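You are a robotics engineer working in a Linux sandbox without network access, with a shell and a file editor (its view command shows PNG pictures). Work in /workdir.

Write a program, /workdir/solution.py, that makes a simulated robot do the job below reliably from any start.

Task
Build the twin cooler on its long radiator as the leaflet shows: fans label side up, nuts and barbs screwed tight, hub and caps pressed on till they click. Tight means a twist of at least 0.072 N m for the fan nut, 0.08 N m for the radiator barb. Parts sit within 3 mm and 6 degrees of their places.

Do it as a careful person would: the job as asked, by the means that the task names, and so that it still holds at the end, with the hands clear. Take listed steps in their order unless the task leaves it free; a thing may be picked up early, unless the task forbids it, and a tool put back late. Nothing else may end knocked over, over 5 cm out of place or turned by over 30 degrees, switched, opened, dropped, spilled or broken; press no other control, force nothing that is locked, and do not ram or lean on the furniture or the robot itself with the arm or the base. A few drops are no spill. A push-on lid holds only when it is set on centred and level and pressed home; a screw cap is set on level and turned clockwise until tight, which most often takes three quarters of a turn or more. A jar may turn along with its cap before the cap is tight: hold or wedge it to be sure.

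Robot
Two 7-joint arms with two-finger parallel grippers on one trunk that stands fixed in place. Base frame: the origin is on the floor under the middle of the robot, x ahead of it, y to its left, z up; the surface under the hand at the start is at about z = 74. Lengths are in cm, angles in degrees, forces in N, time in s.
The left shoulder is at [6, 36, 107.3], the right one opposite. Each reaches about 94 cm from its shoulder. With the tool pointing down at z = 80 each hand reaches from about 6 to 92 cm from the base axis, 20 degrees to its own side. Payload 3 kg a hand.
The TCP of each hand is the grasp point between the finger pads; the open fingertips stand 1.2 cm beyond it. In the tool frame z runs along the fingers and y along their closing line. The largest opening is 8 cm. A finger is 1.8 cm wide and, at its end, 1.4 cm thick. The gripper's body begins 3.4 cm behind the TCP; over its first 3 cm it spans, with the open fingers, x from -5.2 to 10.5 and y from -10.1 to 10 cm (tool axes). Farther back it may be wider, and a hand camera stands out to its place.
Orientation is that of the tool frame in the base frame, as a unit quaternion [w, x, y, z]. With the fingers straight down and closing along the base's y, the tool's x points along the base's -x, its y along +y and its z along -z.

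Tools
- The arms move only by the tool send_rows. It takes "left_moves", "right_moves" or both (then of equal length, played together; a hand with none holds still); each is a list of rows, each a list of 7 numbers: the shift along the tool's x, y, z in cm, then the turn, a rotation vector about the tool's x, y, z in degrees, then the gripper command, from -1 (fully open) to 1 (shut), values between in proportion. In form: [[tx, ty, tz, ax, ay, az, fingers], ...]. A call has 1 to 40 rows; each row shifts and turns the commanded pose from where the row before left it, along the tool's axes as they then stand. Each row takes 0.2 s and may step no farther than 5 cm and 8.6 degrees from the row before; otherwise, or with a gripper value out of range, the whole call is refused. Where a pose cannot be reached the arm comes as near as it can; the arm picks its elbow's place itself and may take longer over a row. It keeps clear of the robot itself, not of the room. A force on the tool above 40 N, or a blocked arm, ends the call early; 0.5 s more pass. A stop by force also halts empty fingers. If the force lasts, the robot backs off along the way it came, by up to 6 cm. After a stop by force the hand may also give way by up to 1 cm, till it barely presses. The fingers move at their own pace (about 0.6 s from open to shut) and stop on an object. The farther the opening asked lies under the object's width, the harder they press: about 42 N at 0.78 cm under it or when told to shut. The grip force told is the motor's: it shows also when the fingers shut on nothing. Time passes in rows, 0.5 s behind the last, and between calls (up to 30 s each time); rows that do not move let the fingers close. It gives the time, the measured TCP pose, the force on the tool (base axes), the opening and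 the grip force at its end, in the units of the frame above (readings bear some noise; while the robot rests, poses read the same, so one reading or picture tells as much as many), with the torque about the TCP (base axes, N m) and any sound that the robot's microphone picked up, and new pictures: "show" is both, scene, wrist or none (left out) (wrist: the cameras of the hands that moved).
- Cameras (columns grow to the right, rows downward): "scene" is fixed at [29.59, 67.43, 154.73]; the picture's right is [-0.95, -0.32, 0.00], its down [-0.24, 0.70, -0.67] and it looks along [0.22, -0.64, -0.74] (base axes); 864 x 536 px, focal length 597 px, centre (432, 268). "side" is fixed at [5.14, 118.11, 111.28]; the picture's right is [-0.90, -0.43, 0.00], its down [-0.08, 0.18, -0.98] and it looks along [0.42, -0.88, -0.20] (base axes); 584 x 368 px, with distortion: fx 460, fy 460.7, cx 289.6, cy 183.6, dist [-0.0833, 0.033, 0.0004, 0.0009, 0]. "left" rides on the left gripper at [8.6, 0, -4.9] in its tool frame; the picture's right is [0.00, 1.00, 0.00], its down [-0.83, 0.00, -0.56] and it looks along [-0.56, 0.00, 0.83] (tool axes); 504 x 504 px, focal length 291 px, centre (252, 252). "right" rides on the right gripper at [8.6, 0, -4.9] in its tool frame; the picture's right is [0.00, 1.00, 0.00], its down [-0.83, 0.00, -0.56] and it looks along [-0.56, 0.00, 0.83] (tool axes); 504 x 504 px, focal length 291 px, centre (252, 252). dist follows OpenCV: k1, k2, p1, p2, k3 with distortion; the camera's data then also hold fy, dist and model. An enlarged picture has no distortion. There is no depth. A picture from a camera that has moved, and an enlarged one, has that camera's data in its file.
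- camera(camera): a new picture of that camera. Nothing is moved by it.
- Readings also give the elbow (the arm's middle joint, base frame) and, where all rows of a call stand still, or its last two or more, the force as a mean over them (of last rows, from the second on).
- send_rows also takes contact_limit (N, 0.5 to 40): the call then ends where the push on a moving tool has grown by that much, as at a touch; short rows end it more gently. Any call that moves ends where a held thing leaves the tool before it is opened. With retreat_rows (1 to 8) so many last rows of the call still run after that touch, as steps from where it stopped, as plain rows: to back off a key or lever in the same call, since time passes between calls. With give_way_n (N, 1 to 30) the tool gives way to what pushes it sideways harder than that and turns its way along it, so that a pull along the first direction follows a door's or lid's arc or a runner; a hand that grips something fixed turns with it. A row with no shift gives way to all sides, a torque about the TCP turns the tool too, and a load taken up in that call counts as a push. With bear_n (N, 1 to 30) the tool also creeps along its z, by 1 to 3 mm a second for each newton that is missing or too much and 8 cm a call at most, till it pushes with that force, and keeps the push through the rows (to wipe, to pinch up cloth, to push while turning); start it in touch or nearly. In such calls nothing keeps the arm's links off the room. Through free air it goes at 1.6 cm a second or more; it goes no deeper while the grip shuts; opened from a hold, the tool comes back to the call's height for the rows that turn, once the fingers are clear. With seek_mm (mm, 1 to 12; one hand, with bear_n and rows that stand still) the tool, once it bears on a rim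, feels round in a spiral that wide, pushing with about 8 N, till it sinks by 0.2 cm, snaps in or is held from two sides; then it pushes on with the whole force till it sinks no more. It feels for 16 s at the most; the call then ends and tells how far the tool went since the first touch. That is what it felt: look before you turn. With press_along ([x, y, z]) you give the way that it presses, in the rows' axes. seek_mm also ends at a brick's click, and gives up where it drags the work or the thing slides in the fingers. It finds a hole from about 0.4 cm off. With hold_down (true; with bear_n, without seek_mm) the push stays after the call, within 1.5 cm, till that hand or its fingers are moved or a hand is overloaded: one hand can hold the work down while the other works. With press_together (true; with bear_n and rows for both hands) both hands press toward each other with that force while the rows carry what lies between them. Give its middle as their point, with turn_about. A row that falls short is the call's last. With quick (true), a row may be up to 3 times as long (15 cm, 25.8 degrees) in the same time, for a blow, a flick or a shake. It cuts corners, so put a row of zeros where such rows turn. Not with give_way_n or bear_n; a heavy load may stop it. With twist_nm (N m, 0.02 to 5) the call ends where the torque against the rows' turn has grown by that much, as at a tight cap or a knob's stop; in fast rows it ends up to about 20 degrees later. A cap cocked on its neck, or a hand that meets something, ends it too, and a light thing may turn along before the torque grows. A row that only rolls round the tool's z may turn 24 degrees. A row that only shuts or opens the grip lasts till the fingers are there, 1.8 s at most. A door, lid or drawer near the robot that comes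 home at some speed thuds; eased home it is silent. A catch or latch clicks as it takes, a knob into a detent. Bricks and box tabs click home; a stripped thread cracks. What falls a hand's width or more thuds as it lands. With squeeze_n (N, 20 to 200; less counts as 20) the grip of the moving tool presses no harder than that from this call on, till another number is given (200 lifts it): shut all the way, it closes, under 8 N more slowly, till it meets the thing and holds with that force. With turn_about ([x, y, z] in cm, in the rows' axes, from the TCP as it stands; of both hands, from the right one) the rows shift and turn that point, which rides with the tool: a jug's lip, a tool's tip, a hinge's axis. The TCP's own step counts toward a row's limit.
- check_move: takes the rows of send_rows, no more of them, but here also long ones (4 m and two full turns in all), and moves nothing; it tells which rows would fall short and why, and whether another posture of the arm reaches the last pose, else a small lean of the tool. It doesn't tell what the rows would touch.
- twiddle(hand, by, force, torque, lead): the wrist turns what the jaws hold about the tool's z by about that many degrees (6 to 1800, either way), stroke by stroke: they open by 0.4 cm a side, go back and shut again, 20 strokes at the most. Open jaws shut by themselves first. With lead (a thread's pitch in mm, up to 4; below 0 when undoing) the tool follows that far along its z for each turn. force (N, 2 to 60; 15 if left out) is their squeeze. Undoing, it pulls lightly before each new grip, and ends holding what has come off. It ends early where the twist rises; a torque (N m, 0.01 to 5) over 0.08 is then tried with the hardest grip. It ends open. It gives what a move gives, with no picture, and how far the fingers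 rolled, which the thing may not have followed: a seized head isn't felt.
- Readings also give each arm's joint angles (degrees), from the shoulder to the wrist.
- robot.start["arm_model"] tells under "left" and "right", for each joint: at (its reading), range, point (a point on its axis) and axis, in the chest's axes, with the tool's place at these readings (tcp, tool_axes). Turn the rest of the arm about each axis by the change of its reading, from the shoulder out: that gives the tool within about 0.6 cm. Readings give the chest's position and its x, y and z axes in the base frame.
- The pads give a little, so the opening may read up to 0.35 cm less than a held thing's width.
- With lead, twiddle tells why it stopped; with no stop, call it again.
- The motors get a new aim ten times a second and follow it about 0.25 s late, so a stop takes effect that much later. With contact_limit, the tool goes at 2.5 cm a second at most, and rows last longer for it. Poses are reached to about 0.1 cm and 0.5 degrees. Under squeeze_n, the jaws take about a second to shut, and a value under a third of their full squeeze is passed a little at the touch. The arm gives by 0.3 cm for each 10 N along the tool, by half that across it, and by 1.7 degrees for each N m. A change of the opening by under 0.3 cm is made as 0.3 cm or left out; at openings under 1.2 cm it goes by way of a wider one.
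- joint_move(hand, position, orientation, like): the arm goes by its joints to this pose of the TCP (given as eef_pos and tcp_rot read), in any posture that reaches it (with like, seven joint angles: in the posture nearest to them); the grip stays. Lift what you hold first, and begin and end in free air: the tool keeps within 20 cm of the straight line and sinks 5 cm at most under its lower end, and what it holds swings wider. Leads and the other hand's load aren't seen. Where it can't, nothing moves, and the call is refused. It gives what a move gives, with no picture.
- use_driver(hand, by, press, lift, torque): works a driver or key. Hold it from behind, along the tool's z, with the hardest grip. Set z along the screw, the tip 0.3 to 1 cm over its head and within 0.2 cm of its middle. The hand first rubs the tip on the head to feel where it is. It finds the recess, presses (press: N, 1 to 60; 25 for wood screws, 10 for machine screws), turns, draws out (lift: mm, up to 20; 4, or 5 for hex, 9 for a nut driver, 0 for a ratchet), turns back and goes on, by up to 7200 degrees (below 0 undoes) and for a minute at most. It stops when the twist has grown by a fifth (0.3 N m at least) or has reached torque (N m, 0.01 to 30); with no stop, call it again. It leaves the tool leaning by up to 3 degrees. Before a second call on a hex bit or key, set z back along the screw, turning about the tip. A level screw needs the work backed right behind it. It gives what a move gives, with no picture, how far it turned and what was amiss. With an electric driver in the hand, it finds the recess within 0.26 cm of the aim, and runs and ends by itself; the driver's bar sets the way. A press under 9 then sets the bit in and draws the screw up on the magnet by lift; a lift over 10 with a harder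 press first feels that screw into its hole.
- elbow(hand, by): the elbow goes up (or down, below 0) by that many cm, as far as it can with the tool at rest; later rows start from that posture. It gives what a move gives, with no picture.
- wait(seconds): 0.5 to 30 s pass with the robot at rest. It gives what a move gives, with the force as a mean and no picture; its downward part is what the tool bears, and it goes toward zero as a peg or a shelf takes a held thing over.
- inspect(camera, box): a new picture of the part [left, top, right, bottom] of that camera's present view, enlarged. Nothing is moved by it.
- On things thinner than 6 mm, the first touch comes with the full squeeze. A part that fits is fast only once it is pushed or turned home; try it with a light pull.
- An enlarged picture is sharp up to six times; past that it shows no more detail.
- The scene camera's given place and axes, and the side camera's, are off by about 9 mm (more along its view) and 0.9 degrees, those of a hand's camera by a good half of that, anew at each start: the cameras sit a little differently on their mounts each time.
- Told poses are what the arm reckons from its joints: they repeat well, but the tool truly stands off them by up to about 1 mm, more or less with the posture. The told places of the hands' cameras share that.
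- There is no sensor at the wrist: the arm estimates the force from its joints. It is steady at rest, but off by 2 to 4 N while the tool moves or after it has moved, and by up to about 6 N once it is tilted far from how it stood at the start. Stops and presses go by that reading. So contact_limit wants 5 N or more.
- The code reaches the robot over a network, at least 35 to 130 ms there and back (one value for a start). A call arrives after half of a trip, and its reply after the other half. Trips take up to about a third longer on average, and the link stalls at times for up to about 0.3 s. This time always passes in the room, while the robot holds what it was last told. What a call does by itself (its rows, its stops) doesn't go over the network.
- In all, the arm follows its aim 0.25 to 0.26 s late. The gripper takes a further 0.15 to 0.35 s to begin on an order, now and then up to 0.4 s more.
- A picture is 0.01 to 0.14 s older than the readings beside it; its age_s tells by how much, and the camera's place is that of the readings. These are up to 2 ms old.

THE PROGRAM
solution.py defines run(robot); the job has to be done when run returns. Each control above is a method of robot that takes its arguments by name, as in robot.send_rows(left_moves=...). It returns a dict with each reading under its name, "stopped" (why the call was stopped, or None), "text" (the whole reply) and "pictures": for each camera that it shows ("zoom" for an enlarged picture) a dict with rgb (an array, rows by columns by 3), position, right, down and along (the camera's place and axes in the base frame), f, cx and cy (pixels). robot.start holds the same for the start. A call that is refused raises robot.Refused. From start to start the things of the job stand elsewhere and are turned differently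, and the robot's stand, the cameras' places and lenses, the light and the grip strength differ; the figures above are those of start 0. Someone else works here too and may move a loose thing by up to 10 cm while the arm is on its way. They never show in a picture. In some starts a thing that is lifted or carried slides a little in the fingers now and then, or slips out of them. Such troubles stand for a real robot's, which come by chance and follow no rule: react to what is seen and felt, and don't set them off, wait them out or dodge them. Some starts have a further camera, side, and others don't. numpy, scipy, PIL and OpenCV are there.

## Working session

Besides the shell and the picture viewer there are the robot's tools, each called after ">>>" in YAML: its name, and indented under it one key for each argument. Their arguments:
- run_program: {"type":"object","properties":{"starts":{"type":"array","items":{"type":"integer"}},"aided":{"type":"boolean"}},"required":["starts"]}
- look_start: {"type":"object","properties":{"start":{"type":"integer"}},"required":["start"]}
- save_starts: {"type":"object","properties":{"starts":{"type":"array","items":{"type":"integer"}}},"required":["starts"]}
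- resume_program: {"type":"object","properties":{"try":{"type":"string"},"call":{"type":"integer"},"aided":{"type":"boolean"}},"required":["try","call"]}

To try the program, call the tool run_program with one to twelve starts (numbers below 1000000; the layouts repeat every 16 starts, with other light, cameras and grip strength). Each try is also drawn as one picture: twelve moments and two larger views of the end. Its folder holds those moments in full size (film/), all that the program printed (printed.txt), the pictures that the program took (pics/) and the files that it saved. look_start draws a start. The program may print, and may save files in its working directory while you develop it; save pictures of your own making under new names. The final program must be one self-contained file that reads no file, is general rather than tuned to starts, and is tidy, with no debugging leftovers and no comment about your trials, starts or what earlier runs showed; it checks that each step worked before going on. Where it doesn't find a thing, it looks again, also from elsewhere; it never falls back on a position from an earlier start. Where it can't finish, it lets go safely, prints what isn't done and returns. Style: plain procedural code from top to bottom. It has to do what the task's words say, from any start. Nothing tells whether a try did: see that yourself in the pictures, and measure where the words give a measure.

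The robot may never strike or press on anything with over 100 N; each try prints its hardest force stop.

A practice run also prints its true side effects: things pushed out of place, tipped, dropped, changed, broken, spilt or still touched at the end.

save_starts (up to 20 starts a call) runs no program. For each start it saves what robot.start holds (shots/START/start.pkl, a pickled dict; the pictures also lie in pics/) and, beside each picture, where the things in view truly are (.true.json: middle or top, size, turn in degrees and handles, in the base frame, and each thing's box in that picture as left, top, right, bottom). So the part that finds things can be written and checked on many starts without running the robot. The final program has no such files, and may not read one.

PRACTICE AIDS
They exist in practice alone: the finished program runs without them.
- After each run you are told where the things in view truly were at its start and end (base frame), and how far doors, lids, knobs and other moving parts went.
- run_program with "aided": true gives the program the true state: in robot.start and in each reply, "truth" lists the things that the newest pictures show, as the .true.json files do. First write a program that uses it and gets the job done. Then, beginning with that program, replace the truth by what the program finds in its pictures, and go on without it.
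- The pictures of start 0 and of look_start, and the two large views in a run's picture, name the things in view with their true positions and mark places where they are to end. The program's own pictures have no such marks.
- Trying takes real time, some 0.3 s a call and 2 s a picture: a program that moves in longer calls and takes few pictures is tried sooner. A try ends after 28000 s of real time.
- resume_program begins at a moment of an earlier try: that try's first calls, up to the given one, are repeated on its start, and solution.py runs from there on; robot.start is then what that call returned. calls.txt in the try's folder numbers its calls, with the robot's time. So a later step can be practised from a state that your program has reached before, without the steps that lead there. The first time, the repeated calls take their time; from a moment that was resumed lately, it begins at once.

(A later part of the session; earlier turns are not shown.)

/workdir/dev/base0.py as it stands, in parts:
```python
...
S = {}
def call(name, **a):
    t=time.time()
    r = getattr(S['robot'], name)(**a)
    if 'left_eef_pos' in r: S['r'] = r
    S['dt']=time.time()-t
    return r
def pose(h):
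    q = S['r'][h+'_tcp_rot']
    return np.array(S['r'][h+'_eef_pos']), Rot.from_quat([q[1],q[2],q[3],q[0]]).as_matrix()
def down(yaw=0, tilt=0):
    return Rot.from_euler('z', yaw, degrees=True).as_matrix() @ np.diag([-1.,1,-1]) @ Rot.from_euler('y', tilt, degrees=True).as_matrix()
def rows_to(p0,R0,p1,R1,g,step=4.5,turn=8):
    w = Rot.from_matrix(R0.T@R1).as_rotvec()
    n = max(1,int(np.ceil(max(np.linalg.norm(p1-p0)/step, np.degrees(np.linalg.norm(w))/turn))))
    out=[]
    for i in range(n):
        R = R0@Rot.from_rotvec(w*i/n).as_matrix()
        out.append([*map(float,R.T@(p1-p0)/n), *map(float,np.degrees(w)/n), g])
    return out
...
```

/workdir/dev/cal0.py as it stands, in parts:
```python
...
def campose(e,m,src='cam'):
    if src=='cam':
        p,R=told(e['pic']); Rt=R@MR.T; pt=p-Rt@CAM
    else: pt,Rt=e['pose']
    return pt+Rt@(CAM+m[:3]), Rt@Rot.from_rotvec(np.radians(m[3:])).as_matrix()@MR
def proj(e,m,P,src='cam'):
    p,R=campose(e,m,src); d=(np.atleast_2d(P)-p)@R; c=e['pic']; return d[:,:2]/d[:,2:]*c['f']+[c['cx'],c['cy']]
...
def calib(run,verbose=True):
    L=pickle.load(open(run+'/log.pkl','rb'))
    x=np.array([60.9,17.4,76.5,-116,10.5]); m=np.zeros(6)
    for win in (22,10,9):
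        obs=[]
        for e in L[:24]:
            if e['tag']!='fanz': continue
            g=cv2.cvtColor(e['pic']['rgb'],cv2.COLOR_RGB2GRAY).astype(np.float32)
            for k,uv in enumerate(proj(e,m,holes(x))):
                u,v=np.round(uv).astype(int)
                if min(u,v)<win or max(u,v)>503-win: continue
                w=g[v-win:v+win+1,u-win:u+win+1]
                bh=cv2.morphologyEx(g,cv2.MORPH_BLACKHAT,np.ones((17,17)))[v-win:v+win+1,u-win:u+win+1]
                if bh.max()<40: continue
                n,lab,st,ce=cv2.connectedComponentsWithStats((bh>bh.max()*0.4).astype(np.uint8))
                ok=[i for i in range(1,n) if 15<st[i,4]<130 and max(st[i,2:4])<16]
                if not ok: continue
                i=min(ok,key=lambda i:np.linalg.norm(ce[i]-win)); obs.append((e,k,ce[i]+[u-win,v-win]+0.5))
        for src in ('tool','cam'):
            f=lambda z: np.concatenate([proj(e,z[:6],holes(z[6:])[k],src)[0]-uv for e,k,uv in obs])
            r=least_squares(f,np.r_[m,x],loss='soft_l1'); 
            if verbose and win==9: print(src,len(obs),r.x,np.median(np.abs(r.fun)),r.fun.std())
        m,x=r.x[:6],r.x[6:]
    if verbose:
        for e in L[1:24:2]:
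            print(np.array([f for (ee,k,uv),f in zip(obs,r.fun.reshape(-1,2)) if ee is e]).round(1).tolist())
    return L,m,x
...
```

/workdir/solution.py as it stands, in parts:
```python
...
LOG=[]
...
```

```bash
cd /workdir; sed -i 's/15<st\[i,4\]<130 and max(st\[i,2:4\])<16/30<st[i,4]<260 and max(st[i,2:4])<22/; s/np.ones((17,17))/np.ones((23,23))/; s/for win in (22,10,9)/for win in (28,16,14)/; s/win==9/win==14/' dev/cal0.py; python3 dev/cal0.py
```

```text
tool 48 [   2.387    0.507   -4.195   -0.246   -0.545   -0.163   60.927   17.532   76.474 -116.653   12.993] 0.44906525687772003 0.7102305062063498
cam 48 [  -0.424    0.358    0.112   -0.12    -0.529   -0.554   60.936   17.518   76.404 -116.212   10.432] 0.21368424464458258 0.3255610348229605
[[0.7, -0.2], [0.6, -0.4], [0.5, -0.1], [0.6, -0.1]]
[[-0.1, 0.3], [0.0, 0.1], [0.2, 0.2], [0.1, 0.4]]
[[-0.4, -0.2], [-0.1, -0.1], [-0.2, 0.2], [-0.5, 0.1]]
[[0.2, -0.9], [0.6, -0.5], [0.3, -0.5], [0.1, -0.6]]
[[0.3, -0.1], [0.2, 0.3], [-0.0, -0.1], [0.1, -0.3]]
[[-0.2, 0.1], [0.0, 0.5], [-0.6, 0.5], [-0.2, 0.1]]
[[-0.2, -0.2], [-0.4, -0.6], [-0.3, -0.8], [-0.1, -0.3]]
[[-0.0, 0.3], [-0.4, 0.1], [0.1, -0.2], [0.1, 0.1]]
[[0.1, -0.1], [0.1, 0.2], [0.1, 0.4], [-0.1, 0.1]]
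[[0.3, -0.2], [0.2, -0.0], [0.1, 0.2], [-0.1, -0.2]]
[[-0.3, 0.5], [-0.3, 0.1], [-0.3, 0.3], [0.0, 0.6]]
[[0.1, 0.3], [-0.6, 0.5], [-0.0, -0.2], [0.0, 0.0]]
tool 48 [   1.909   -0.182   -2.935    0.315   -0.271    0.672   60.954   17.498   76.545 -116.842   11.665] 0.30171090168542136 0.49184973587243086
cam 48 [   1.976   -0.106   -2.921    0.346   -0.389    0.963   60.916   17.554   76.451 -117.009   11.698] 0.40890035255149115 0.723668300000711
[[-2.5, -0.4], [-2.0, -0.4], [-1.6, 0.1], [-2.6, 0.5]]
[[-1.2, 0.6], [-1.8, 0.2], [-1.5, 0.2], [-1.4, 0.1]]
[[0.3, -0.4], [0.6, -0.4], [0.3, -0.2], [0.5, -0.3]]
[[0.1, -0.3], [0.2, -0.8], [0.5, -0.6], [0.4, -0.0]]
[[0.5, 0.1], [0.5, -0.1], [0.3, -0.4], [0.3, -0.0]]
[[-0.2, 0.5], [0.2, 0.4], [-0.1, 0.6], [-0.1, 0.6]]
[[0.3, -0.3], [0.3, -0.4], [0.3, -0.1], [0.3, 0.0]]
[[-0.8, -0.5], [-0.8, -0.7], [-1.0, -0.7], [-0.8, -0.4]]
[[-0.3, 0.0], [0.4, -0.3], [0.2, 0.0], [0.3, -0.2]]
[[-0.4, 0.0], [0.1, 0.7], [-0.6, 0.4], [-0.2, 0.5]]
[[0.6, 0.3], [0.3, 0.1], [0.7, -0.5], [1.0, -0.3]]
[[1.0, 1.4], [0.7, 1.0], [0.7, 0.2], [0.9, 1.0]]
```

```bash
cd /workdir; cat >> dev/base0.py <<'EOF'
CAM=np.array([8.58,0,-4.84]); MR=Rot.from_euler('y',-34.21,degrees=True).as_matrix()@np.array([[0,-1,0],[1,0,0],[0,0,1.]])
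def fine(c):
    R=np.array([c['right'],c['down'],c['along']]).T; u,_,vt=np.linalg.svd(R); Rt=u@vt@MR.T
    return np.array(c['position'])-Rt@CAM, Rt
CMD={}
def path(h,ws,g=-1,step=4.5,**k):
    rows=[]
    for p,R in ws:
        rows+=rows_to(*CMD[h],np.array(p,float),R,g,step); CMD[h]=(np.array(p,float),R)
    while rows:
        r=call('send_rows', **{h+'_moves':rows[:40]}, **k); rows=rows[40:]
        if r['stopped']: print('stopped',r['stopped']); CMD[h]=pose(h); break
    return r
EOF
cat dev/base0.py > solution.py; cat >> solution.py <<'EOF'
def off(p,R,d):
    return p+d[:3], Rot.from_rotvec(np.radians(d[3:])).as_matrix()@R
def run(robot):
    S['robot']=robot; S['r']=robot.start; h='left'
    CMD[h]=fine(robot.start['pictures'][h]); rng=np.random.default_rng(0)
    def rep(tag,ws):
        r=path(h,ws,show='wrist'); p,R=fine(r['pictures'][h]); P,Q=ws[-1]
        print(tag.ljust(7),(p-P).round(2),np.degrees(Rot.from_matrix(R@Q.T).as_rotvec()).round(2),(pose(h)[0]-p).round(2),r[h+'_joint angles'], r[h+'_ft_force'])
    p=np.array([60,2,92.]); R=down(-40)
    rep('first',[(p,R)])
    sc=np.array([3,3,3,6,6,6.])
    for i in range(6):
        d=rng.uniform(-1,1,6)*sc; rep('rand',[off(p,R,d),(p,R)])
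    rep('still',[(p,R)]*10)
    d=np.array([1,1,1,3,3,3.])
    for i in range(4):
        q=off(p,R,rng.uniform(-1,1,6)*sc*0.05); rep('same',[off(*q,d),q])
    for i in range(4):
        q=off(p,R,rng.uniform(-1,1,6)*sc*0.05); rep('slow',[off(*q,d*k) for k in (1,1,.6,.35,.2,.1,.05,0)])
    for i in range(4):
        q=off(p,R,rng.uniform(-1,1,6)*sc*0.05); rep('dither',[off(*q,d*k) for k in (.6,.6,-.45,-.45,.3,.3,-.2,-.2,.12,.12,-.06,-.06,0)])
    for i in range(6):
        q=(q[0]-[0,0,.3],q[1]); rep('down',[q])
    for i in range(3):
        rep('updown',[(q[0]+[0,0,2],q[1]),q])
    for i in range(6):
        q=off(*q,np.array([0,0,0,0,0,.15])); rep('yaw',[q])
    for i in range(6):
        q=off(*q,np.array([0.04,0,0,0,0,0])); rep('x',[q])
EOF
```

```text
(no output)
```

>>> run_program:
  starts: [0]

```text
start 0: the program ran to its end; ended at 56 s after 41 calls; force stops 0; side effects: none; picture: runs/006_start0/film.png
truly, at the start (base frame, cm): long radiator middle [65.5, -8.8, 77.7], turned 85.0 degrees; fan shroud middle [44.3, 0.3, 74.5], turned -93.0 degrees; radiator fan middle [60.9, 17.4, 75.2], turned -116.0 degrees; finger guard middle [42.8, 14.4, 74.7], turned -90.0 degrees; fan shroud middle [44.7, -13.7, 74.5], turned -91.0 degrees; radiator fan middle [60.3, -33.3, 75.2], turned -90.0 degrees; finger guard middle [45.0, -31.9, 74.7], turned -85.0 degrees; radiator barb middle [76.8, -45.9, 75.0], turned -64.0 degrees; radiator barb middle [40.3, -49.4, 75.0], turned 165.0 degrees; fan hub middle [76.3, 35.1, 74.8], turned 88.0 degrees; fan nut middle [37.5, 24.7, 74.8], turned -51.0 degrees; fan nut middle [36.0, 34.3, 74.8], turned -175.0 degrees; fan nut middle [53.4, 33.7, 74.8], turned 62.0 degrees; fan nut middle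 [35.0, 2.3, 74.8], turned 173.0 degrees; stud cap middle [41.5, -41.0, 74.6], turned 123.0 degrees; stud cap middle [47.0, -50.3, 74.6], turned -30.0 degrees
truly, at the end (base frame, cm): long radiator middle [65.5, -8.8, 77.7], turned 85.0 degrees; fan shroud middle [44.3, 0.3, 74.5], turned -93.0 degrees; radiator fan middle [60.9, 17.4, 75.2], turned -116.0 degrees; finger guard middle [42.8, 14.4, 74.7], turned -90.0 degrees; fan shroud middle [44.7, -13.7, 74.5], turned -91.0 degrees; radiator fan middle [60.3, -33.3, 75.2], turned -90.0 degrees; finger guard middle [45.0, -31.9, 74.7], turned -85.0 degrees; radiator barb middle [76.8, -45.9, 75.0], turned -64.0 degrees; radiator barb middle [40.3, -49.4, 75.0], turned 165.0 degrees; fan hub middle [76.3, 35.1, 74.8], turned 88.0 degrees; fan nut middle [37.5, 24.7, 74.8], turned -51.0 degrees; fan nut middle [36.0, 34.3, 74.8], turned -175.0 degrees; fan nut middle [53.4, 33.7, 74.8], turned 62.0 degrees; fan nut middle [35.0, 2.3, 74.8], turned 173.0 degrees; stud cap middle [41.5, -41.0, 74.6], turned 123.0 degrees; stud cap middle [47.0, -50.3, 74.6], turned -30.0 degrees
-0.16 -0.22] [-0.02 -0.02  0.02] [24.5, 26.2, 8.2, 106.9, -4.9, 47.0, -4.8] [0.2, 0.5, 1.1]
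down    [ 0.04 -0.    0.03] [-0.14 -0.14 -0.24] [ 0.01 -0.03 -0.01] [24.5, 26.5, 8.2, 107.0, -4.9, 46.7, -4.8] [-0.5, 0.2, 0.8]
down    [ 0.05 -0.03 -0.08] [-0.12 -0.11 -0.25] [0.   0.02 0.03] [24.5, 26.8, 8.1, 107.0, -5.0, 46.3, -4.8] [-0.7, 1.1, 0.7]
down    [0.06 0.01 0.04] [-0.14 -0.11 -0.22] [-0.05 -0.03  0.01] [24.5, 27.0, 8.1, 107.1, -5.0, 46.1, -4.7] [0.0, 0.0, 1.1]
down    [ 0.04  0.02 -0.  ] [-0.13 -0.13 -0.25] [-0.01 -0.01  0.02] [24.5, 27.3, 8.1, 107.2, -5.1, 45.7, -4.7] [0.0, -0.1, 1.0]
updown  [-0.    0.06  0.05] [-0.14 -0.14 -0.25] [-0.02 -0.01  0.02] [24.5, 27.2, 8.1, 107.3, -5.1, 45.7, -4.7] [0.9, 1.8, 1.1]
updown  [0.   0.01 0.05] [-0.15 -0.17 -0.25] [-0.02 -0.01  0.02] [24.5, 27.2, 8.2, 107.3, -5.2, 45.6, -4.6] [0.4, 0.7, 1.0]
updown  [-0.03  0.02  0.09] [-0.16 -0.18 -0.26] [-0.02 -0.    0.01] [24.4, 27.1, 8.3, 107.4, -5.2, 45.6, -4.6] [1.3, 0.7, 0.4]
yaw     [-0.04  0.04  0.02] [-0.15 -0.13  0.13] [-0.01  0.    0.01] [24.5, 27.1, 8.2, 107.4, -5.1, 45.6, -4.2] [1.2, 0.2, -0.5]
yaw     [-0.04  0.03  0.02] [-0.15 -0.13 -0.02] [-0.01  0.    0.01] [24.5, 27.1, 8.2, 107.4, -5.1, 45.6, -4.1] [1.2, 0.3, -0.5]
yaw     [-0.04  0.03  0.02] [-0.15 -0.13 -0.17] [-0.01  0.    0.01] [24.5, 27.1, 8.2, 107.4, -5.1, 45.6, -4.1] [1.2, 0.3, -0.5]
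yaw     [-0.02 -0.04  0.02] [-0.12 -0.12  0.19] [-0.04 -0.02  0.02] [24.6, 27.2, 8.1, 107.2, -5.1, 45.7, -3.6] [0.2, 0.3, 0.1]
yaw     [-0.02 -0.    0.03] [-0.13 -0.13  0.01] [-0.03 -0.01  0.02] [24.6, 27.2, 8.1, 107.3, -5.1, 45.7, -3.7] [0.3, 0.5, 0.3]
yaw     [-0.01  0.01  0.02] [-0.13 -0.13 -0.14] [-0.04 -0.01  0.03] [24.6, 27.2, 8.1, 107.3, -5.1, 45.7, -3.7] [0.3, 0.5, 0.3]
x       [0.05 0.04 0.06] [-0.11 -0.14 -0.15] [-0.02 -0.03 -0.02] [24.5, 27.3, 8.1, 107.1, -5.1, 45.8, -3.7] [-0.5, -0.1, 0.5]
x       [0.   0.04 0.05] [-0.11 -0.14 -0.15] [-0.01 -0.03 -0.02] [24.5, 27.3, 8.1, 107.1, -5.1, 45.7, -3.7] [-0.5, -0.1, 0.5]
x       [-0.04  0.04  0.05] [-0.11 -0.14 -0.15] [-0.01 -0.03 -0.02] [24.5, 27.3, 8.1, 107.1, -5.1, 45.7, -3.7] [-0.5, -0.1, 0.5]
x       [0.02 0.07 0.04] [-0.12 -0.14 -0.14] [-0.01 -0.02  0.  ] [24.5, 27.4, 8.1, 106.9, -5.1, 45.8, -3.8] [0.1, 0.4, 0.5]
x       [-0.03  0.07  0.04] [-0.12 -0.14 -0.14] [-0.01 -0.02  0.  ] [24.5, 27.4, 8.1, 107.0, -5.1, 45.8, -3.8] [0.1, 0.4, 0.5]
x       [ 0.07 -0.02  0.04] [-0.15 -0.14 -0.15] [-0.02  0.01 -0.  ] [24.5, 27.6, 8.0, 106.6, -5.1, 46.0, -3.8] [-0.3, 0.9, 0.2]
```

```bash
cd /workdir; cat runs/006_start0/printed.txt | head -30
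```

```text
first   [ 0.04 -0.01  0.06] [-0.17  0.21 -0.2 ] [-0.03  0.01 -0.  ] [25.2, 25.6, 7.5, 106.6, -4.0, 48.2, -5.6] [-0.9, 0.8, 1.2]
rand    [-0.08 -0.    0.01] [ 0.03 -0.13  0.08] [-0.02 -0.01 -0.  ] [25.4, 25.4, 7.4, 107.0, -4.3, 47.8, -4.9] [-0.3, 0.4, 0.1]
rand    [ 0.03 -0.02  0.04] [ 0.04 -0.03  0.12] [-0.02 -0.03 -0.02] [25.4, 25.6, 7.5, 106.7, -4.3, 48.1, -4.9] [0.2, 0.6, 1.8]
rand    [-0.03  0.01 -0.08] [-0.23  0.12  0.07] [-0.02 -0.02  0.  ] [25.2, 25.5, 7.6, 106.9, -4.0, 47.8, -5.2] [0.5, 0.6, 0.9]
rand    [-0.01 -0.05 -0.  ] [ 0.09  0.03 -0.08] [-0.02 -0.   -0.02] [25.3, 25.6, 7.6, 106.6, -4.4, 48.1, -5.0] [-0.1, -0.2, -0.1]
rand    [-0.03 -0.12 -0.04] [ 0.08 -0.2   0.12] [-0.01  0.01 -0.01] [25.4, 25.6, 7.6, 106.7, -4.6, 47.8, -4.6] [-0.3, -0.3, 1.4]
rand    [-0.03 -0.   -0.02] [ 0.21  0.04 -0.15] [-0.    0.02  0.01] [25.1, 25.6, 7.7, 106.7, -4.6, 48.2, -5.0] [0.3, 0.5, 0.2]
still   [-0.04 -0.01 -0.03] [ 0.22  0.04 -0.15] [-0.    0.02  0.02] [25.1, 25.6, 7.7, 106.7, -4.6, 48.2, -5.0] [0.2, 0.4, 0.2]
same    [-0.07  0.07  0.02] [0.22 0.01 0.04] [-0.01 -0.02 -0.03] [25.0, 25.2, 7.8, 107.0, -4.5, 48.2, -5.1] [-0.4, 0.4, 0.9]
same    [ 0.01  0.02 -0.03] [ 0.16 -0.08  0.02] [-0.03 -0.04 -0.  ] [25.3, 25.7, 7.6, 106.6, -5.0, 48.0, -4.4] [0.1, -0.1, 0.9]
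same    [-0.03  0.01 -0.02] [-0.15  0.18  0.07] [-0.01  0.01 -0.01] [24.7, 25.3, 8.1, 107.0, -3.9, 48.2, -5.6] [-0.5, 0.5, 1.4]
same    [-0.02  0.06  0.03] [-0.01 -0.1   0.22] [-0.02 -0.02 -0.01] [25.1, 25.4, 7.8, 106.9, -4.8, 47.8, -4.7] [-1.0, 0.6, 0.4]
slow    [0.05 0.02 0.06] [ 0.12  0.13 -0.06] [-0.06 -0.02 -0.  ] [25.1, 25.7, 7.9, 106.6, -4.7, 48.1, -4.7] [-0.3, 0.6, 0.6]
slow    [-0.02  0.02 -0.03] [ 0.16  0.23 -0.02] [0.01 0.   0.03] [24.7, 25.4, 8.0, 107.0, -4.2, 48.1, -5.0] [-0.4, 0.3, 0.8]
slow    [-0.01  0.05  0.02] [-0.1   0.08  0.24] [-0.03  0.02  0.01] [24.7, 25.3, 8.0, 107.0, -4.3, 48.0, -4.7] [0.9, 0.1, 1.3]
slow    [0.   0.08 0.04] [ 0.14  0.17 -0.16] [-0.02 -0.03 -0.01] [24.7, 25.7, 8.0, 106.2, -4.6, 48.6, -5.0] [-0.2, 0.0, -0.2]
dither  [ 0.02 -0.01  0.06] [ 0.06 -0.2  -0.22] [-0.01 -0.01  0.  ] [25.0, 25.3, 7.9, 107.0, -5.2, 47.8, -4.5] [0.2, 0.6, 0.3]
dither  [-0.03 -0.02 -0.02] [-0.13 -0.19 -0.1 ] [-0.   -0.    0.01] [24.6, 25.8, 8.1, 106.6, -4.7, 48.1, -4.8] [0.3, 0.7, 1.2]
dither  [ 0.02 -0.   -0.03] [-0.08 -0.07 -0.22] [ 0.01 -0.03  0.  ] [24.6, 25.3, 8.2, 107.0, -4.8, 48.0, -5.1] [0.2, 0.3, 0.8]
dither  [ 0.05  0.02 -0.03] [-0.14 -0.14 -0.22] [-0.03 -0.02 -0.  ] [24.4, 25.7, 8.3, 106.8, -4.8, 47.6, -4.9] [-0.1, -0.4, 0.4]
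down    [0.06 0.01 0.01] [-0.15 -0.13 -0.23] [-0.02  0.    0.02] [24.5, 25.9, 8.2, 106.9, -4.8, 47.3, -4.9] [-0.3, -0.1, 1.1]
down    [ 0.06  0.01 -0.03] [-0.15 -0.16 -0.22] [-0.02 -0.02  0.02] [24.5, 26.2, 8.2, 106.9, -4.9, 47.0, -4.8] [0.2, 0.5, 1.1]
down    [ 0.04 -0.    0.03] [-0.14 -0.14 -0.24] [ 0.01 -0.03 -0.01] [24.5, 26.5, 8.2, 107.0, -4.9, 46.7, -4.8] [-0.5, 0.2, 0.8]
down    [ 0.05 -0.03 -0.08] [-0.12 -0.11 -0.25] [0.   0.02 0.03] [24.5, 26.8, 8.1, 107.0, -5.0, 46.3, -4.8] [-0.7, 1.1, 0.7]
down    [0.06 0.01 0.04] [-0.14 -0.11 -0.22] [-0.05 -0.03  0.01] [24.5, 27.0, 8.1, 107.1, -5.0, 46.1, -4.7] [0.0, 0.0, 1.1]
down    [ 0.04  0.02 -0.  ] [-0.13 -0.13 -0.25] [-0.01 -0.01  0.02] [24.5, 27.3, 8.1, 107.2, -5.1, 45.7, -4.7] [0.0, -0.1, 1.0]
updown  [-0.    0.06  0.05] [-0.14 -0.14 -0.25] [-0.02 -0.01  0.02] [24.5, 27.2, 8.1, 107.3, -5.1, 45.7, -4.7] [0.9, 1.8, 1.1]
updown  [0.   0.01 0.05] [-0.15 -0.17 -0.25] [-0.02 -0.01  0.02] [24.5, 27.2, 8.2, 107.3, -5.2, 45.6, -4.6] [0.4, 0.7, 1.0]
updown  [-0.03  0.02  0.09] [-0.16 -0.18 -0.26] [-0.02 -0.    0.01] [24.4, 27.1, 8.3, 107.4, -5.2, 45.6, -4.6] [1.3, 0.7, 0.4]
yaw     [-0.04  0.04  0.02] [-0.15 -0.13  0.13] [-0.01  0.    0.01] [24.5, 27.1, 8.2, 107.4, -5.1, 45.6, -4.2] [1.2, 0.2, -0.5]
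```

```bash
cd /workdir; python3 - <<'EOF'
import pickle, numpy as np, cv2
from PIL import Image
L=pickle.load(open('runs/005_start0/log.pkl','rb'))
def sheet(idx,name,n=3):
    ims=[(255*(L[i]['pic']['rgb']/255.)**0.6).astype(np.uint8) for i in idx]
    while len(ims)%n: ims.append(np.zeros_like(ims[0]))
    Image.fromarray(np.vstack([np.hstack(ims[i:i+n]) for i in range(0,len(ims),n)])).save(name)
sheet([34,36,68,69,70,66,54,57,58],'pics/a.png')
EOF
```

```text
(no output)
```

View /workdir/pics/a.png

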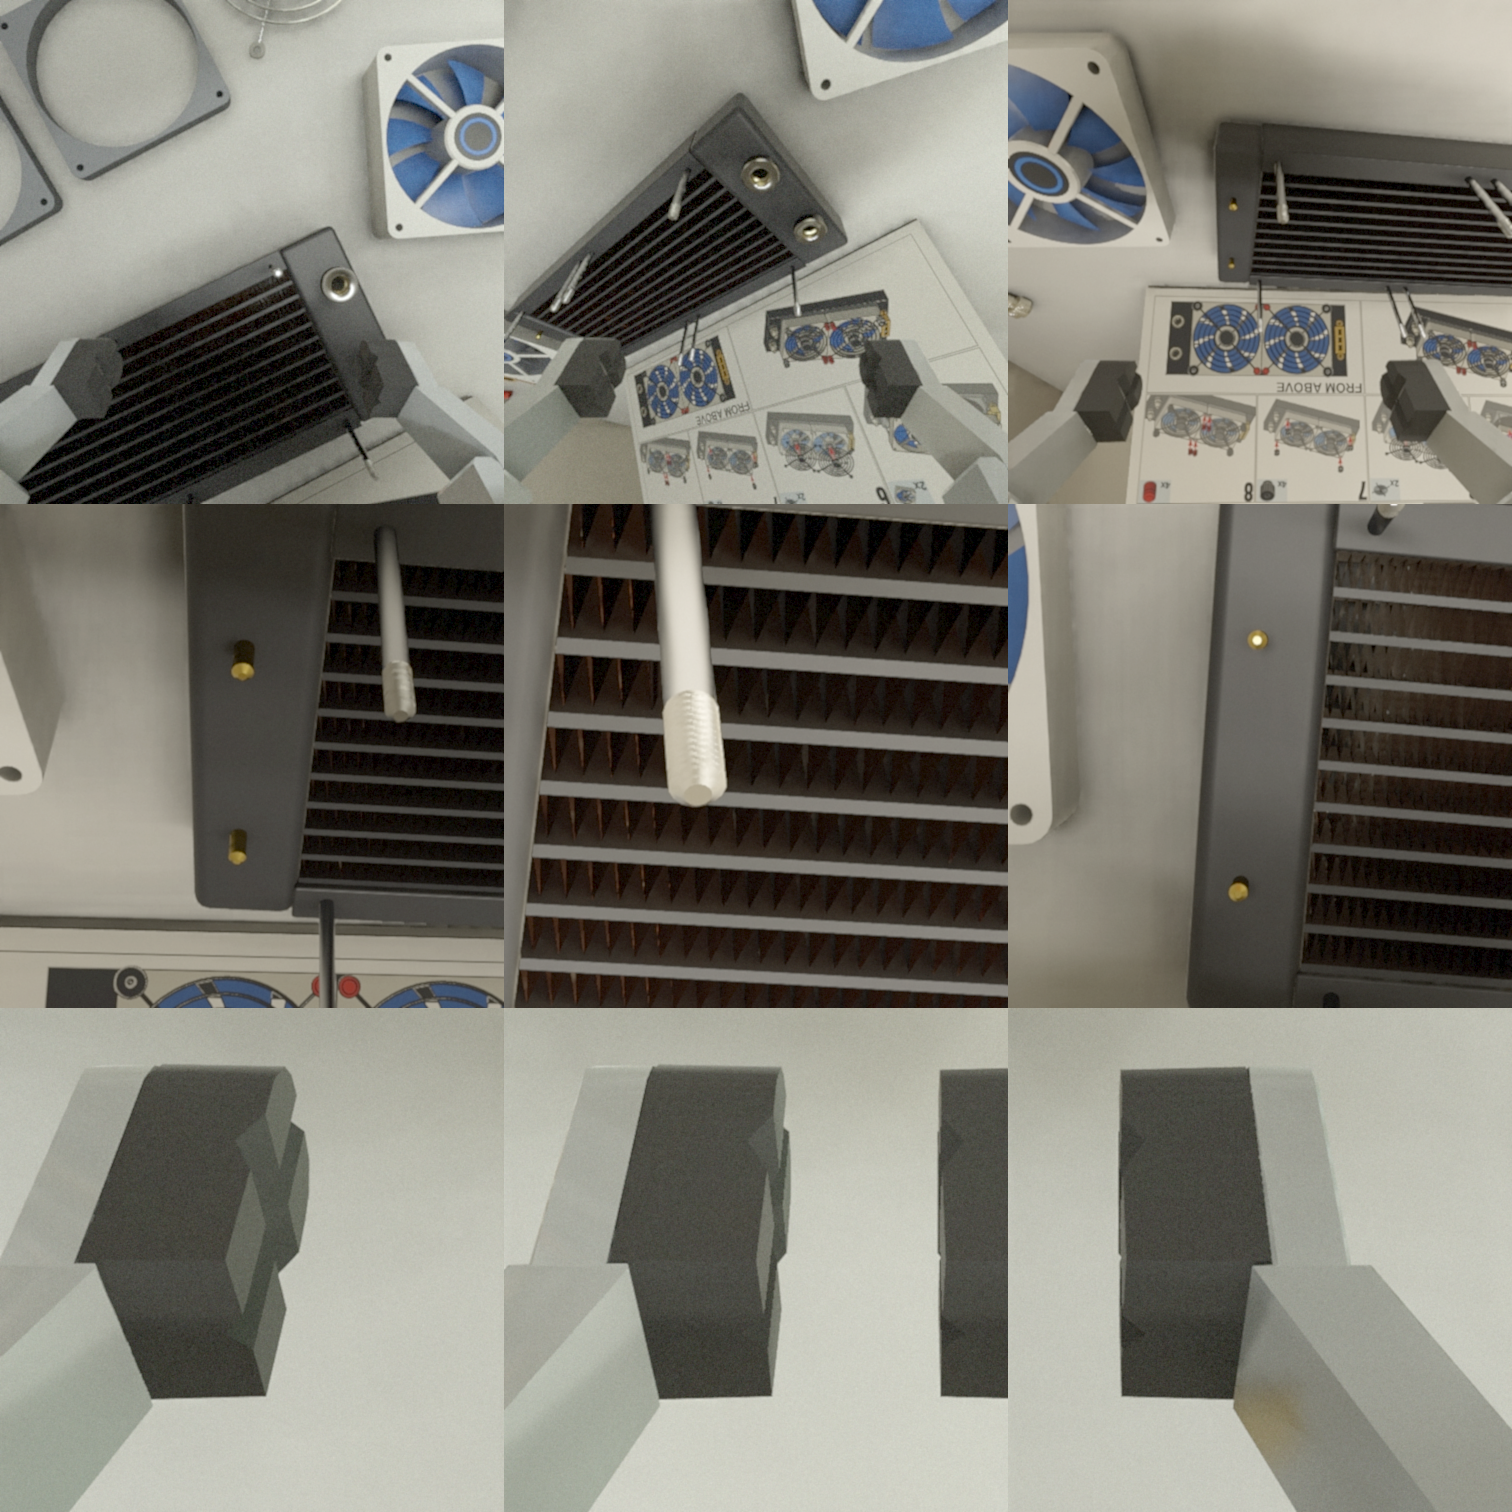

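```bash
cd /workdir; cat > dev/meas0.py <<'EOF'
import sys; sys.path.insert(0,'dev')
from cal0 import *
from PIL import Image
L=pickle.load(open('runs/005_start0/log.pkl','rb'))
m=np.array([-0.36,0.36,0.0,-0.12,-0.53,-0.55])
def samp(e,P):
    uv=(proj(e,m,P.reshape(-1,3))-0.5).astype(np.float32).reshape(*P.shape[:-1],2)
    return cv2.remap(e['pic']['rgb'].astype(np.float32),uv[...,0],uv[...,1],cv2.INTER_LINEAR)
def back(e,uv,z):
    p,R=campose(e,m); c=e['pic']; d=R@np.array([(uv[0]-c['cx'])/c['f'],(uv[1]-c['cy'])/c['f'],1]); return p+d*(z-p[2])/d[2]
def radial(e,c,rmax,dr=0.005):
    c=np.array(c,float); a=np.linspace(0,2*np.pi,180,endpoint=False); r=np.arange(0,rmax,dr)
    def prof(c):
        P=c+np.stack([np.outer(np.cos(a),r),np.outer(np.sin(a),r),np.zeros((180,len(r)))],-1); return samp(e,P).mean(-1)
    from scipy.optimize import minimize
    o=minimize(lambda d:-np.sum(np.diff(prof(c+[d[0],d[1],0]).mean(0))**2),[0,0],method='Nelder-Mead',options=dict(initial_simplex=[[0,0],[.05,0],[0,.05]])).x
    c[:2]+=o; g=np.gradient(cv2.GaussianBlur(np.median(prof(c),0)[None],(0,0),2)[0])
    pk=[i for i in range(2,len(g)-2) if abs(g[i])>=abs(g[i-2:i+3]).max() and abs(g[i])>0.15*abs(g).max()]
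    print(e['tag'],c,[(round(float(r[i]),3),round(float(g[i]),1)) for i in pk]); return c
if __name__=='__main__':
    radial(L[25],back(L[25],(226,216),76.5),2.3)
    radial(L[24],back(L[24],(246,245),76.5),7,0.01)
    radial(L[24],back(L[24],(143,141),76.5),0.5)
    radial(L[32],back(L[32],(236,233),75),7,0.01)
    radial(L[33],back(L[33],(203,230),75),0.5)
    radial(L[27],back(L[27],(240,236),75.5),2,0.01)
    radial(L[27],back(L[27],(240,236),74.35),6.5,0.01)
    radial(L[28],back(L[28],(218,213),74.15),0.9)
    radial(L[39],back(L[39],(208,205),75.6),1.2)
    radial(L[35],back(L[35],(177,116),77.5),1.4)
    print([back(L[27],uv,74.15) for uv in((45,41),(436,44),(433,433),(44,431))])
    print([back(L[32],uv,75) for uv in((45,22),(448,45),(424,444),(25,424))])
    # radiator, rectified in its own frame
    def ortho(e,z,x0,x1,y0,y1,s=40,c=(65.55,-8.7),yaw=85.3):
        a=np.radians(yaw); X,Y=np.meshgrid(np.arange(x0,x1,1/s),np.arange(y1,y0,-1/s))
        P=np.stack([c[0]+X*np.cos(a)-Y*np.sin(a),c[1]+X*np.sin(a)+Y*np.cos(a),np.full_like(X,z)],-1)
        im=(255*(samp(e,P)/255)**0.5).astype(np.uint8)
        for x in range(int(x0),int(x1)+1): im[::6,min(int((x-x0)*s),im.shape[1]-1)]=(255,0,0) if x%5 else (0,255,0)
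        for y in range(int(y0),int(y1)+1): im[min(int((y1-y)*s),im.shape[0]-1),::6]=(255,0,0) if y%5 else (0,255,0)
        return im
    Image.fromarray(np.hstack([ortho(L[34],77,-3,17,-8,8),ortho(L[36],77,-3,17,-8,8)])).save('pics/a.png')
EOF
python3 dev/meas0.py
```

```text
fanhub [60.919 17.507 76.5  ] [(0.925, 5.9), (1.115, -5.6), (1.49, 13.7), (1.89, -4.9), (1.985, -12.6)]
fantop [60.938 17.515 76.5  ] [(0.92, 2.8), (1.12, -2.9), (1.48, 7.8), (1.99, -7.8), (5.65, 9.2)]
fantop [53.955 15.144 76.5  ] [(0.225, 5.6)]
shroudz [44.321  0.336 75.   ] [(5.06, -1.3), (5.18, -1.9), (5.3, -3.2), (5.67, 5.3), (6.21, -1.3), (6.43, -1.4)]
shroudhole [49.772  5.298 75.   ] [(0.25, 4.2)]
guardz [42.858 14.497 75.5  ] [(1.24, -2.2), (1.36, 7.5), (1.92, -2.6), (1.97, 3.1)]
guardz [42.829 14.491 74.35 ] [(1.35, -2.1), (1.47, 7.2), (2.08, -2.4), (2.15, 8.0), (2.29, -3.6), (3.0, 4.9), (3.15, -3.5), (3.83, 2.3), (3.95, 1.3), (4.0, -2.5), (4.68, 1.6), (4.8, 3.2), (4.86, -2.5), (5.65, 4.6), (5.71, -2.9)]
guardeye [48.013 19.721 74.15 ] [(0.125, -1.0), (0.195, -1.4), (0.25, 4.8), (0.34, 1.5), (0.51, -0.9), (0.575, -2.5), (0.625, 0.9)]
nutz [53.442 33.769 75.6  ] [(0.275, 4.5), (0.84, -2.4), (0.89, 15.3)]
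port [64.175  5.261 77.5  ] [(0.41, 3.0), (0.44, -0.8), (0.475, 1.2), (0.53, 1.4), (0.585, -1.3), (0.68, 1.5), (0.78, 0.7), (0.81, 0.7), (0.895, 2.4), (0.945, -1.3), (1.02, -4.0), (1.115, 1.5)]
[array([37.693,  9.231, 74.15 ]), array([37.584, 19.65 , 74.15 ]), array([48.038, 19.768, 74.15 ]), array([48.096,  9.298, 74.15 ])]
[array([38.859, -4.635, 75.   ]), array([39.333,  5.795, 75.   ]), array([49.754,  5.292, 75.   ]), array([49.266, -5.135, 75.   ])]
```

View /workdir/pics/a.png

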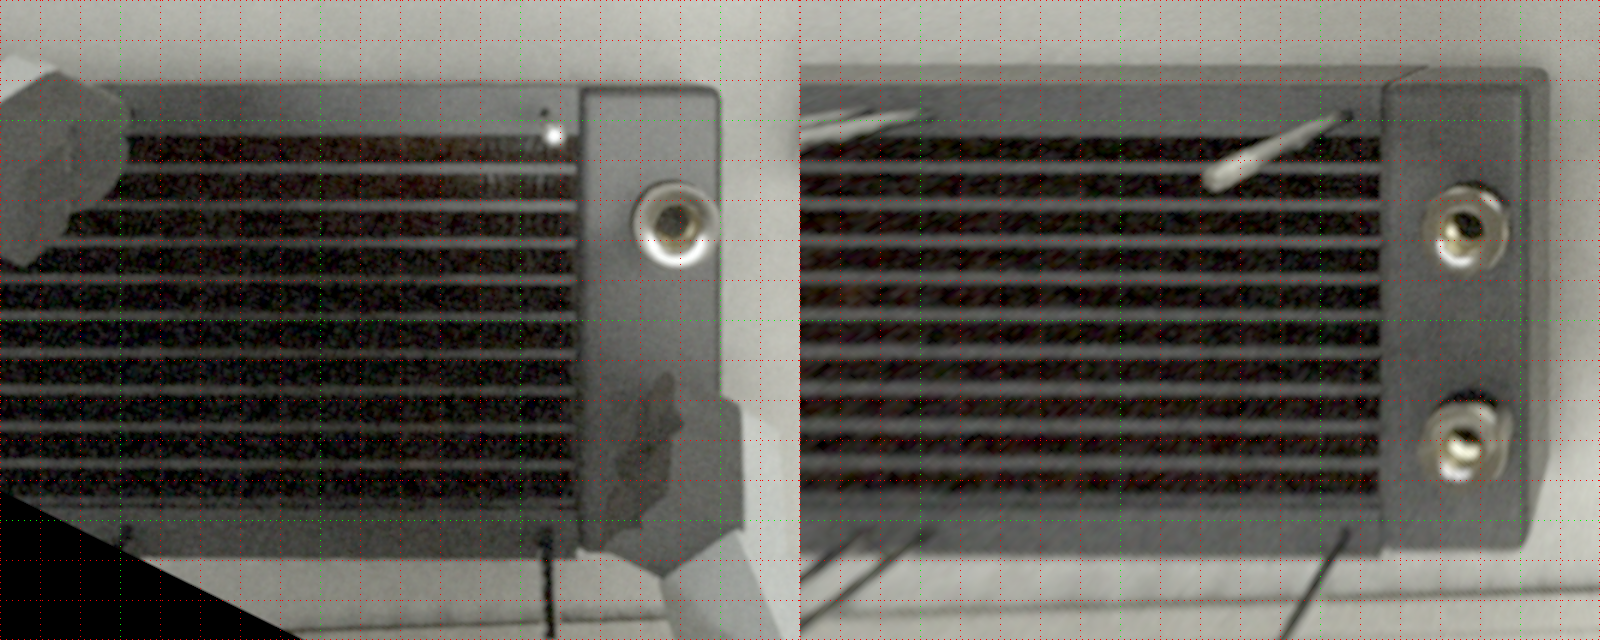

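```bash
cd /workdir; mkdir -p src; cat > src/a_head.py <<'EOF'
"""Builds the twin cooler: barbs, hub, shrouds, fans, guards, nuts and caps, in the leaflet's order.

Lengths are in cm and angles in degrees. A pose is a 4 x 4 matrix. A stance is the tool's
(x, y, z, yaw, tilt): yaw about the vertical, tilt about the closing line, camera side up if positive.
"""
from types import SimpleNamespace as Record

import cv2
import numpy as np
from scipy.spatial import ConvexHull
from scipy.spatial.transform import Rotation

HANDS = ("left", "right")
TABLE = 74.0
UP = np.array([0.0, 0.0, 1.0])

job = Record()


class Setback(Exception):
    """A step did not work out."""


# ---------------------------------------------------------------- poses

def pose(point=(0, 0, 0), turn=(0, 0, 0)):
    result = np.eye(4)
    result[:3, :3] = Rotation.from_rotvec(np.radians(turn)).as_matrix()
    result[:3, 3] = point
    return result


def flat(x, y, z, yaw=0.0):
    return pose((x, y, z), (0, 0, yaw))


def inverse(frame):
    return np.linalg.inv(frame)


def carry(frame, points):
    return np.asarray(points, float) @ frame[:3, :3].T + frame[:3, 3]


def turn_of(frame):
    return np.degrees(Rotation.from_matrix(frame[:3, :3]).as_rotvec())


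def length(vectors):
    return np.linalg.norm(vectors, axis=-1)


def unit(vectors):
    return vectors / np.maximum(length(vectors), 1e-9)[..., None]


def wrap(angle, period=360.0):
    return (angle + period / 2) % period - period / 2


def bearing(vector):
    return np.degrees(np.arctan2(vector[1], vector[0]))


def heading(angle):
    return np.array([np.cos(np.radians(angle)), np.sin(np.radians(angle)), 0.0])


def lean(frame):
    """The angle between a frame's z axis and the vertical."""
    return np.degrees(np.arccos(np.clip(frame[2, 2], -1, 1)))


def tool_pose(stance):
    x, y, z, yaw, tilt = stance
    return flat(x, y, z, yaw) @ pose(turn=(0, 180 + tilt, 0))


def stance_of(frame, near_yaw):
    yaw = near_yaw + wrap(bearing(frame[:3, 1]) - 90 - near_yaw)
    return np.array([*frame[:3, 3], yaw, np.degrees(np.arctan2(frame[2, 0], -frame[2, 2]))])


def raised(stance, height):
    return np.asarray(stance, float) + [0, 0, height, 0, 0]


EOF
cat > src/b_robot.py <<'EOF'
# ---------------------------------------------------------------- arms and cameras

DRAWN_MOUNT = pose((8.58, 0, -4.84), (0, -34.21, 0)) @ pose(turn=(0, 0, 90))


def call(control, **arguments):
    reply = getattr(job.robot, control)(**arguments)
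    if "left_eef_pos" in reply:
        job.reading = reply
    return reply


def tool_now(hand):
    w, x, y, z = job.reading[hand + "_tcp_rot"]
    return pose(job.reading[hand + "_eef_pos"], Rotation.from_quat([x, y, z, w]).as_rotvec(degrees=True))


def opening(hand):
    return job.reading[hand + "_width"]


def resync(hand, frame=None):
    """Takes the measured pose as the commanded one."""
    arm = job.arms[hand]
    arm.command = tool_now(hand) if frame is None else frame
    arm.stance = stance_of(arm.command, arm.stance[3])


def between(start, end, step=4.7, turn=8.0):
    """Evenly spaced stances from start (left out) to end."""
    change = np.asarray(end, float) - start
    count = max(1, int(np.ceil(max(length(change[:3]) / step, length(change[3:]) / turn))))
    return [start + change * (i + 1) / count for i in range(count)]


def rows_through(frame, stances, fingers):
    rows = []
    for stance in stances:
        goal = tool_pose(stance)
        change = inverse(frame) @ goal
        rows.append([round(float(v), 4) for v in (*change[:3, 3], *turn_of(change), fingers)])
        frame = goal
    return rows


def move(hand, *stances, step=4.7, width=None, **options):
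    """Goes through the stances in straight lines and returns the last reply."""
    arm = job.arms[hand]
    if width is not None:
        arm.fingers = 1 - width / 4
    way = []
    for stance in stances:
        way += between(way[-1] if way else arm.stance, stance, step)
    while way:
        part, way = way[:40], way[40:]
        reply = call("send_rows", **{hand + "_moves": rows_through(arm.command, part, arm.fingers)}, **options)
        arm.stance, arm.command = part[-1], tool_pose(part[-1])
        if reply["stopped"]:
            resync(hand)
            break
    return reply


def set_fingers(hand, width, **options):
    return move(hand, job.arms[hand].stance, width=width, **options)


def view_from(hand, picture):
    axes = np.column_stack([picture["right"], picture["down"], picture["along"]])
    told = pose(picture["position"], Rotation.from_matrix(axes).as_rotvec(degrees=True))
    return Record(hand=hand, rgb=picture["rgb"], f=picture["f"], tool=told @ inverse(DRAWN_MOUNT),
                  centre=np.array([picture["cx"], picture["cy"]]) - 0.5, opening=opening(hand))


def camera_of(view):
    return view.tool @ job.arms[view.hand].mount


def project(view, points):
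    """The pixels of points given in the base frame, and their depths."""
    local = carry(inverse(camera_of(view)), points)
    depth = np.maximum(local[..., 2], 0.1)
    return local[..., :2] / depth[..., None] * view.f + view.centre, depth


def ray(view, pixel):
    return camera_of(view)[:3, :3] @ [*((pixel - view.centre) / view.f), 1]


def on_level(view, pixel, height):
    eye, direction = camera_of(view)[:3, 3], ray(view, pixel)
    return eye + direction * (height - eye[2]) / direction[2]


def look(hand):
    return view_from(hand, call("camera", camera=hand)["pictures"][hand])


def zoom(hand, points, margin=0.5):
    """An enlarged picture of the points and a margin round them."""
    wide = job.arms[hand].lens
    wide.tool = tool_now(hand)
    pixels, depths = project(wide, points)
    size = wide.rgb.shape[0]
    low, high = np.clip(pixels.min(0), 0, size), np.clip(pixels.max(0), 0, size)
    half = int(np.clip(max(high - low) / 2 + margin * wide.f / depths.min(), size / 12, size / 2))
    u, v = np.clip((low + high) / 2, half, size - half).astype(int).tolist()
    box = [u - half, v - half, u + half, v + half]
    return view_from(hand, call("inspect", camera=hand, box=box)["pictures"]["zoom"])


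def aimed(hand, point, distance, yaw, tilt):
    """The stance from which the hand's camera looks straight at a point."""
    spot = carry(tool_pose((0, 0, 0, yaw, tilt)) @ job.arms[hand].mount, (0, 0, distance))
    return np.array([*(point - spot), yaw, tilt])


def wake(robot):
    job.robot, job.reading, job.arms = robot, robot.start, {}
    for hand in HANDS:
        lens = view_from(hand, robot.start["pictures"][hand])
        job.arms[hand] = Record(stance=np.zeros(5), fingers=1 - opening(hand) / 4, mount=DRAWN_MOUNT, lens=lens,
                                model=robot.start["arm_model"][hand], held=None)
        resync(hand, lens.tool)


EOF
cat > dev/collect1.py <<'EOF'
import pickle
def run(robot):
    wake(robot); LOG=[]
    T={t['name']:t for t in robot.start['truth']}
    rad=T['long radiator']; c=np.array(rad['centre'])
    def keep(tag,v): LOG.append((tag,v))
    move('left',(42,25,108,0,34)); move('right',(42,-40,108,0,34))
    for h,y in (('left',20),('right',-40)):
        for x in (45,72):
            move(h,aimed(h,np.array([x,y,TABLE]),42,0,34.2)); keep('survey',look(h))
            for b in ([0,0,270,270],[234,0,504,270],[0,170,270,440],[234,170,504,440]):
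                keep('quad',view_from(h,call('inspect',camera=h,box=b)['pictures']['zoom']))
        for w in (8,1.6):
            set_fingers(h,w); keep('fingers',look(h))
            for ys in (((-5,-4),(4,5)) if w==8 else ((-1.6,1.6),)):
                keep('fingerz',zoom(h,carry(tool_now(h),[(x,y,z) for x in(-.9,.9) for y in ys for z in(-.6,1.2)]),0.7))
        set_fingers(h,8)
        s=1 if h=='left' else -1
        for yaw,tilt in ((0,34),(-60,20),(-90,0),(0,0),(60,20),(90,0)):
            tgt=np.array([c[0]-2,c[1]+s*3,77])
            st=aimed(h,tgt,26,yaw*s,tilt); st[2]=max(st[2],98)
            move(h,st); keep('rad',look(h))
            keep('radz',zoom(h,[c+[dx,dy,0] for dx in(-6,6) for dy in (s*15,0)]))
        move(h,(38,s*45-5,108,0,34))
    pickle.dump([(t,vars(v)) for t,v in LOG],open('log.pkl','wb'))
EOF
cat > build.sh <<'EOF'
#!/bin/bash
# usage: build.sh extra_files...   (concatenates src/*.py and the extras)
cd /workdir; cat src/*.py "$@" > solution.py
EOF
chmod +x build.sh; ./build.sh dev/collect1.py; python3 -c "import solution"; df -h /workdir | tail -1
```

```text
/dev/vda        252G  1.7G   80G   3% /
```

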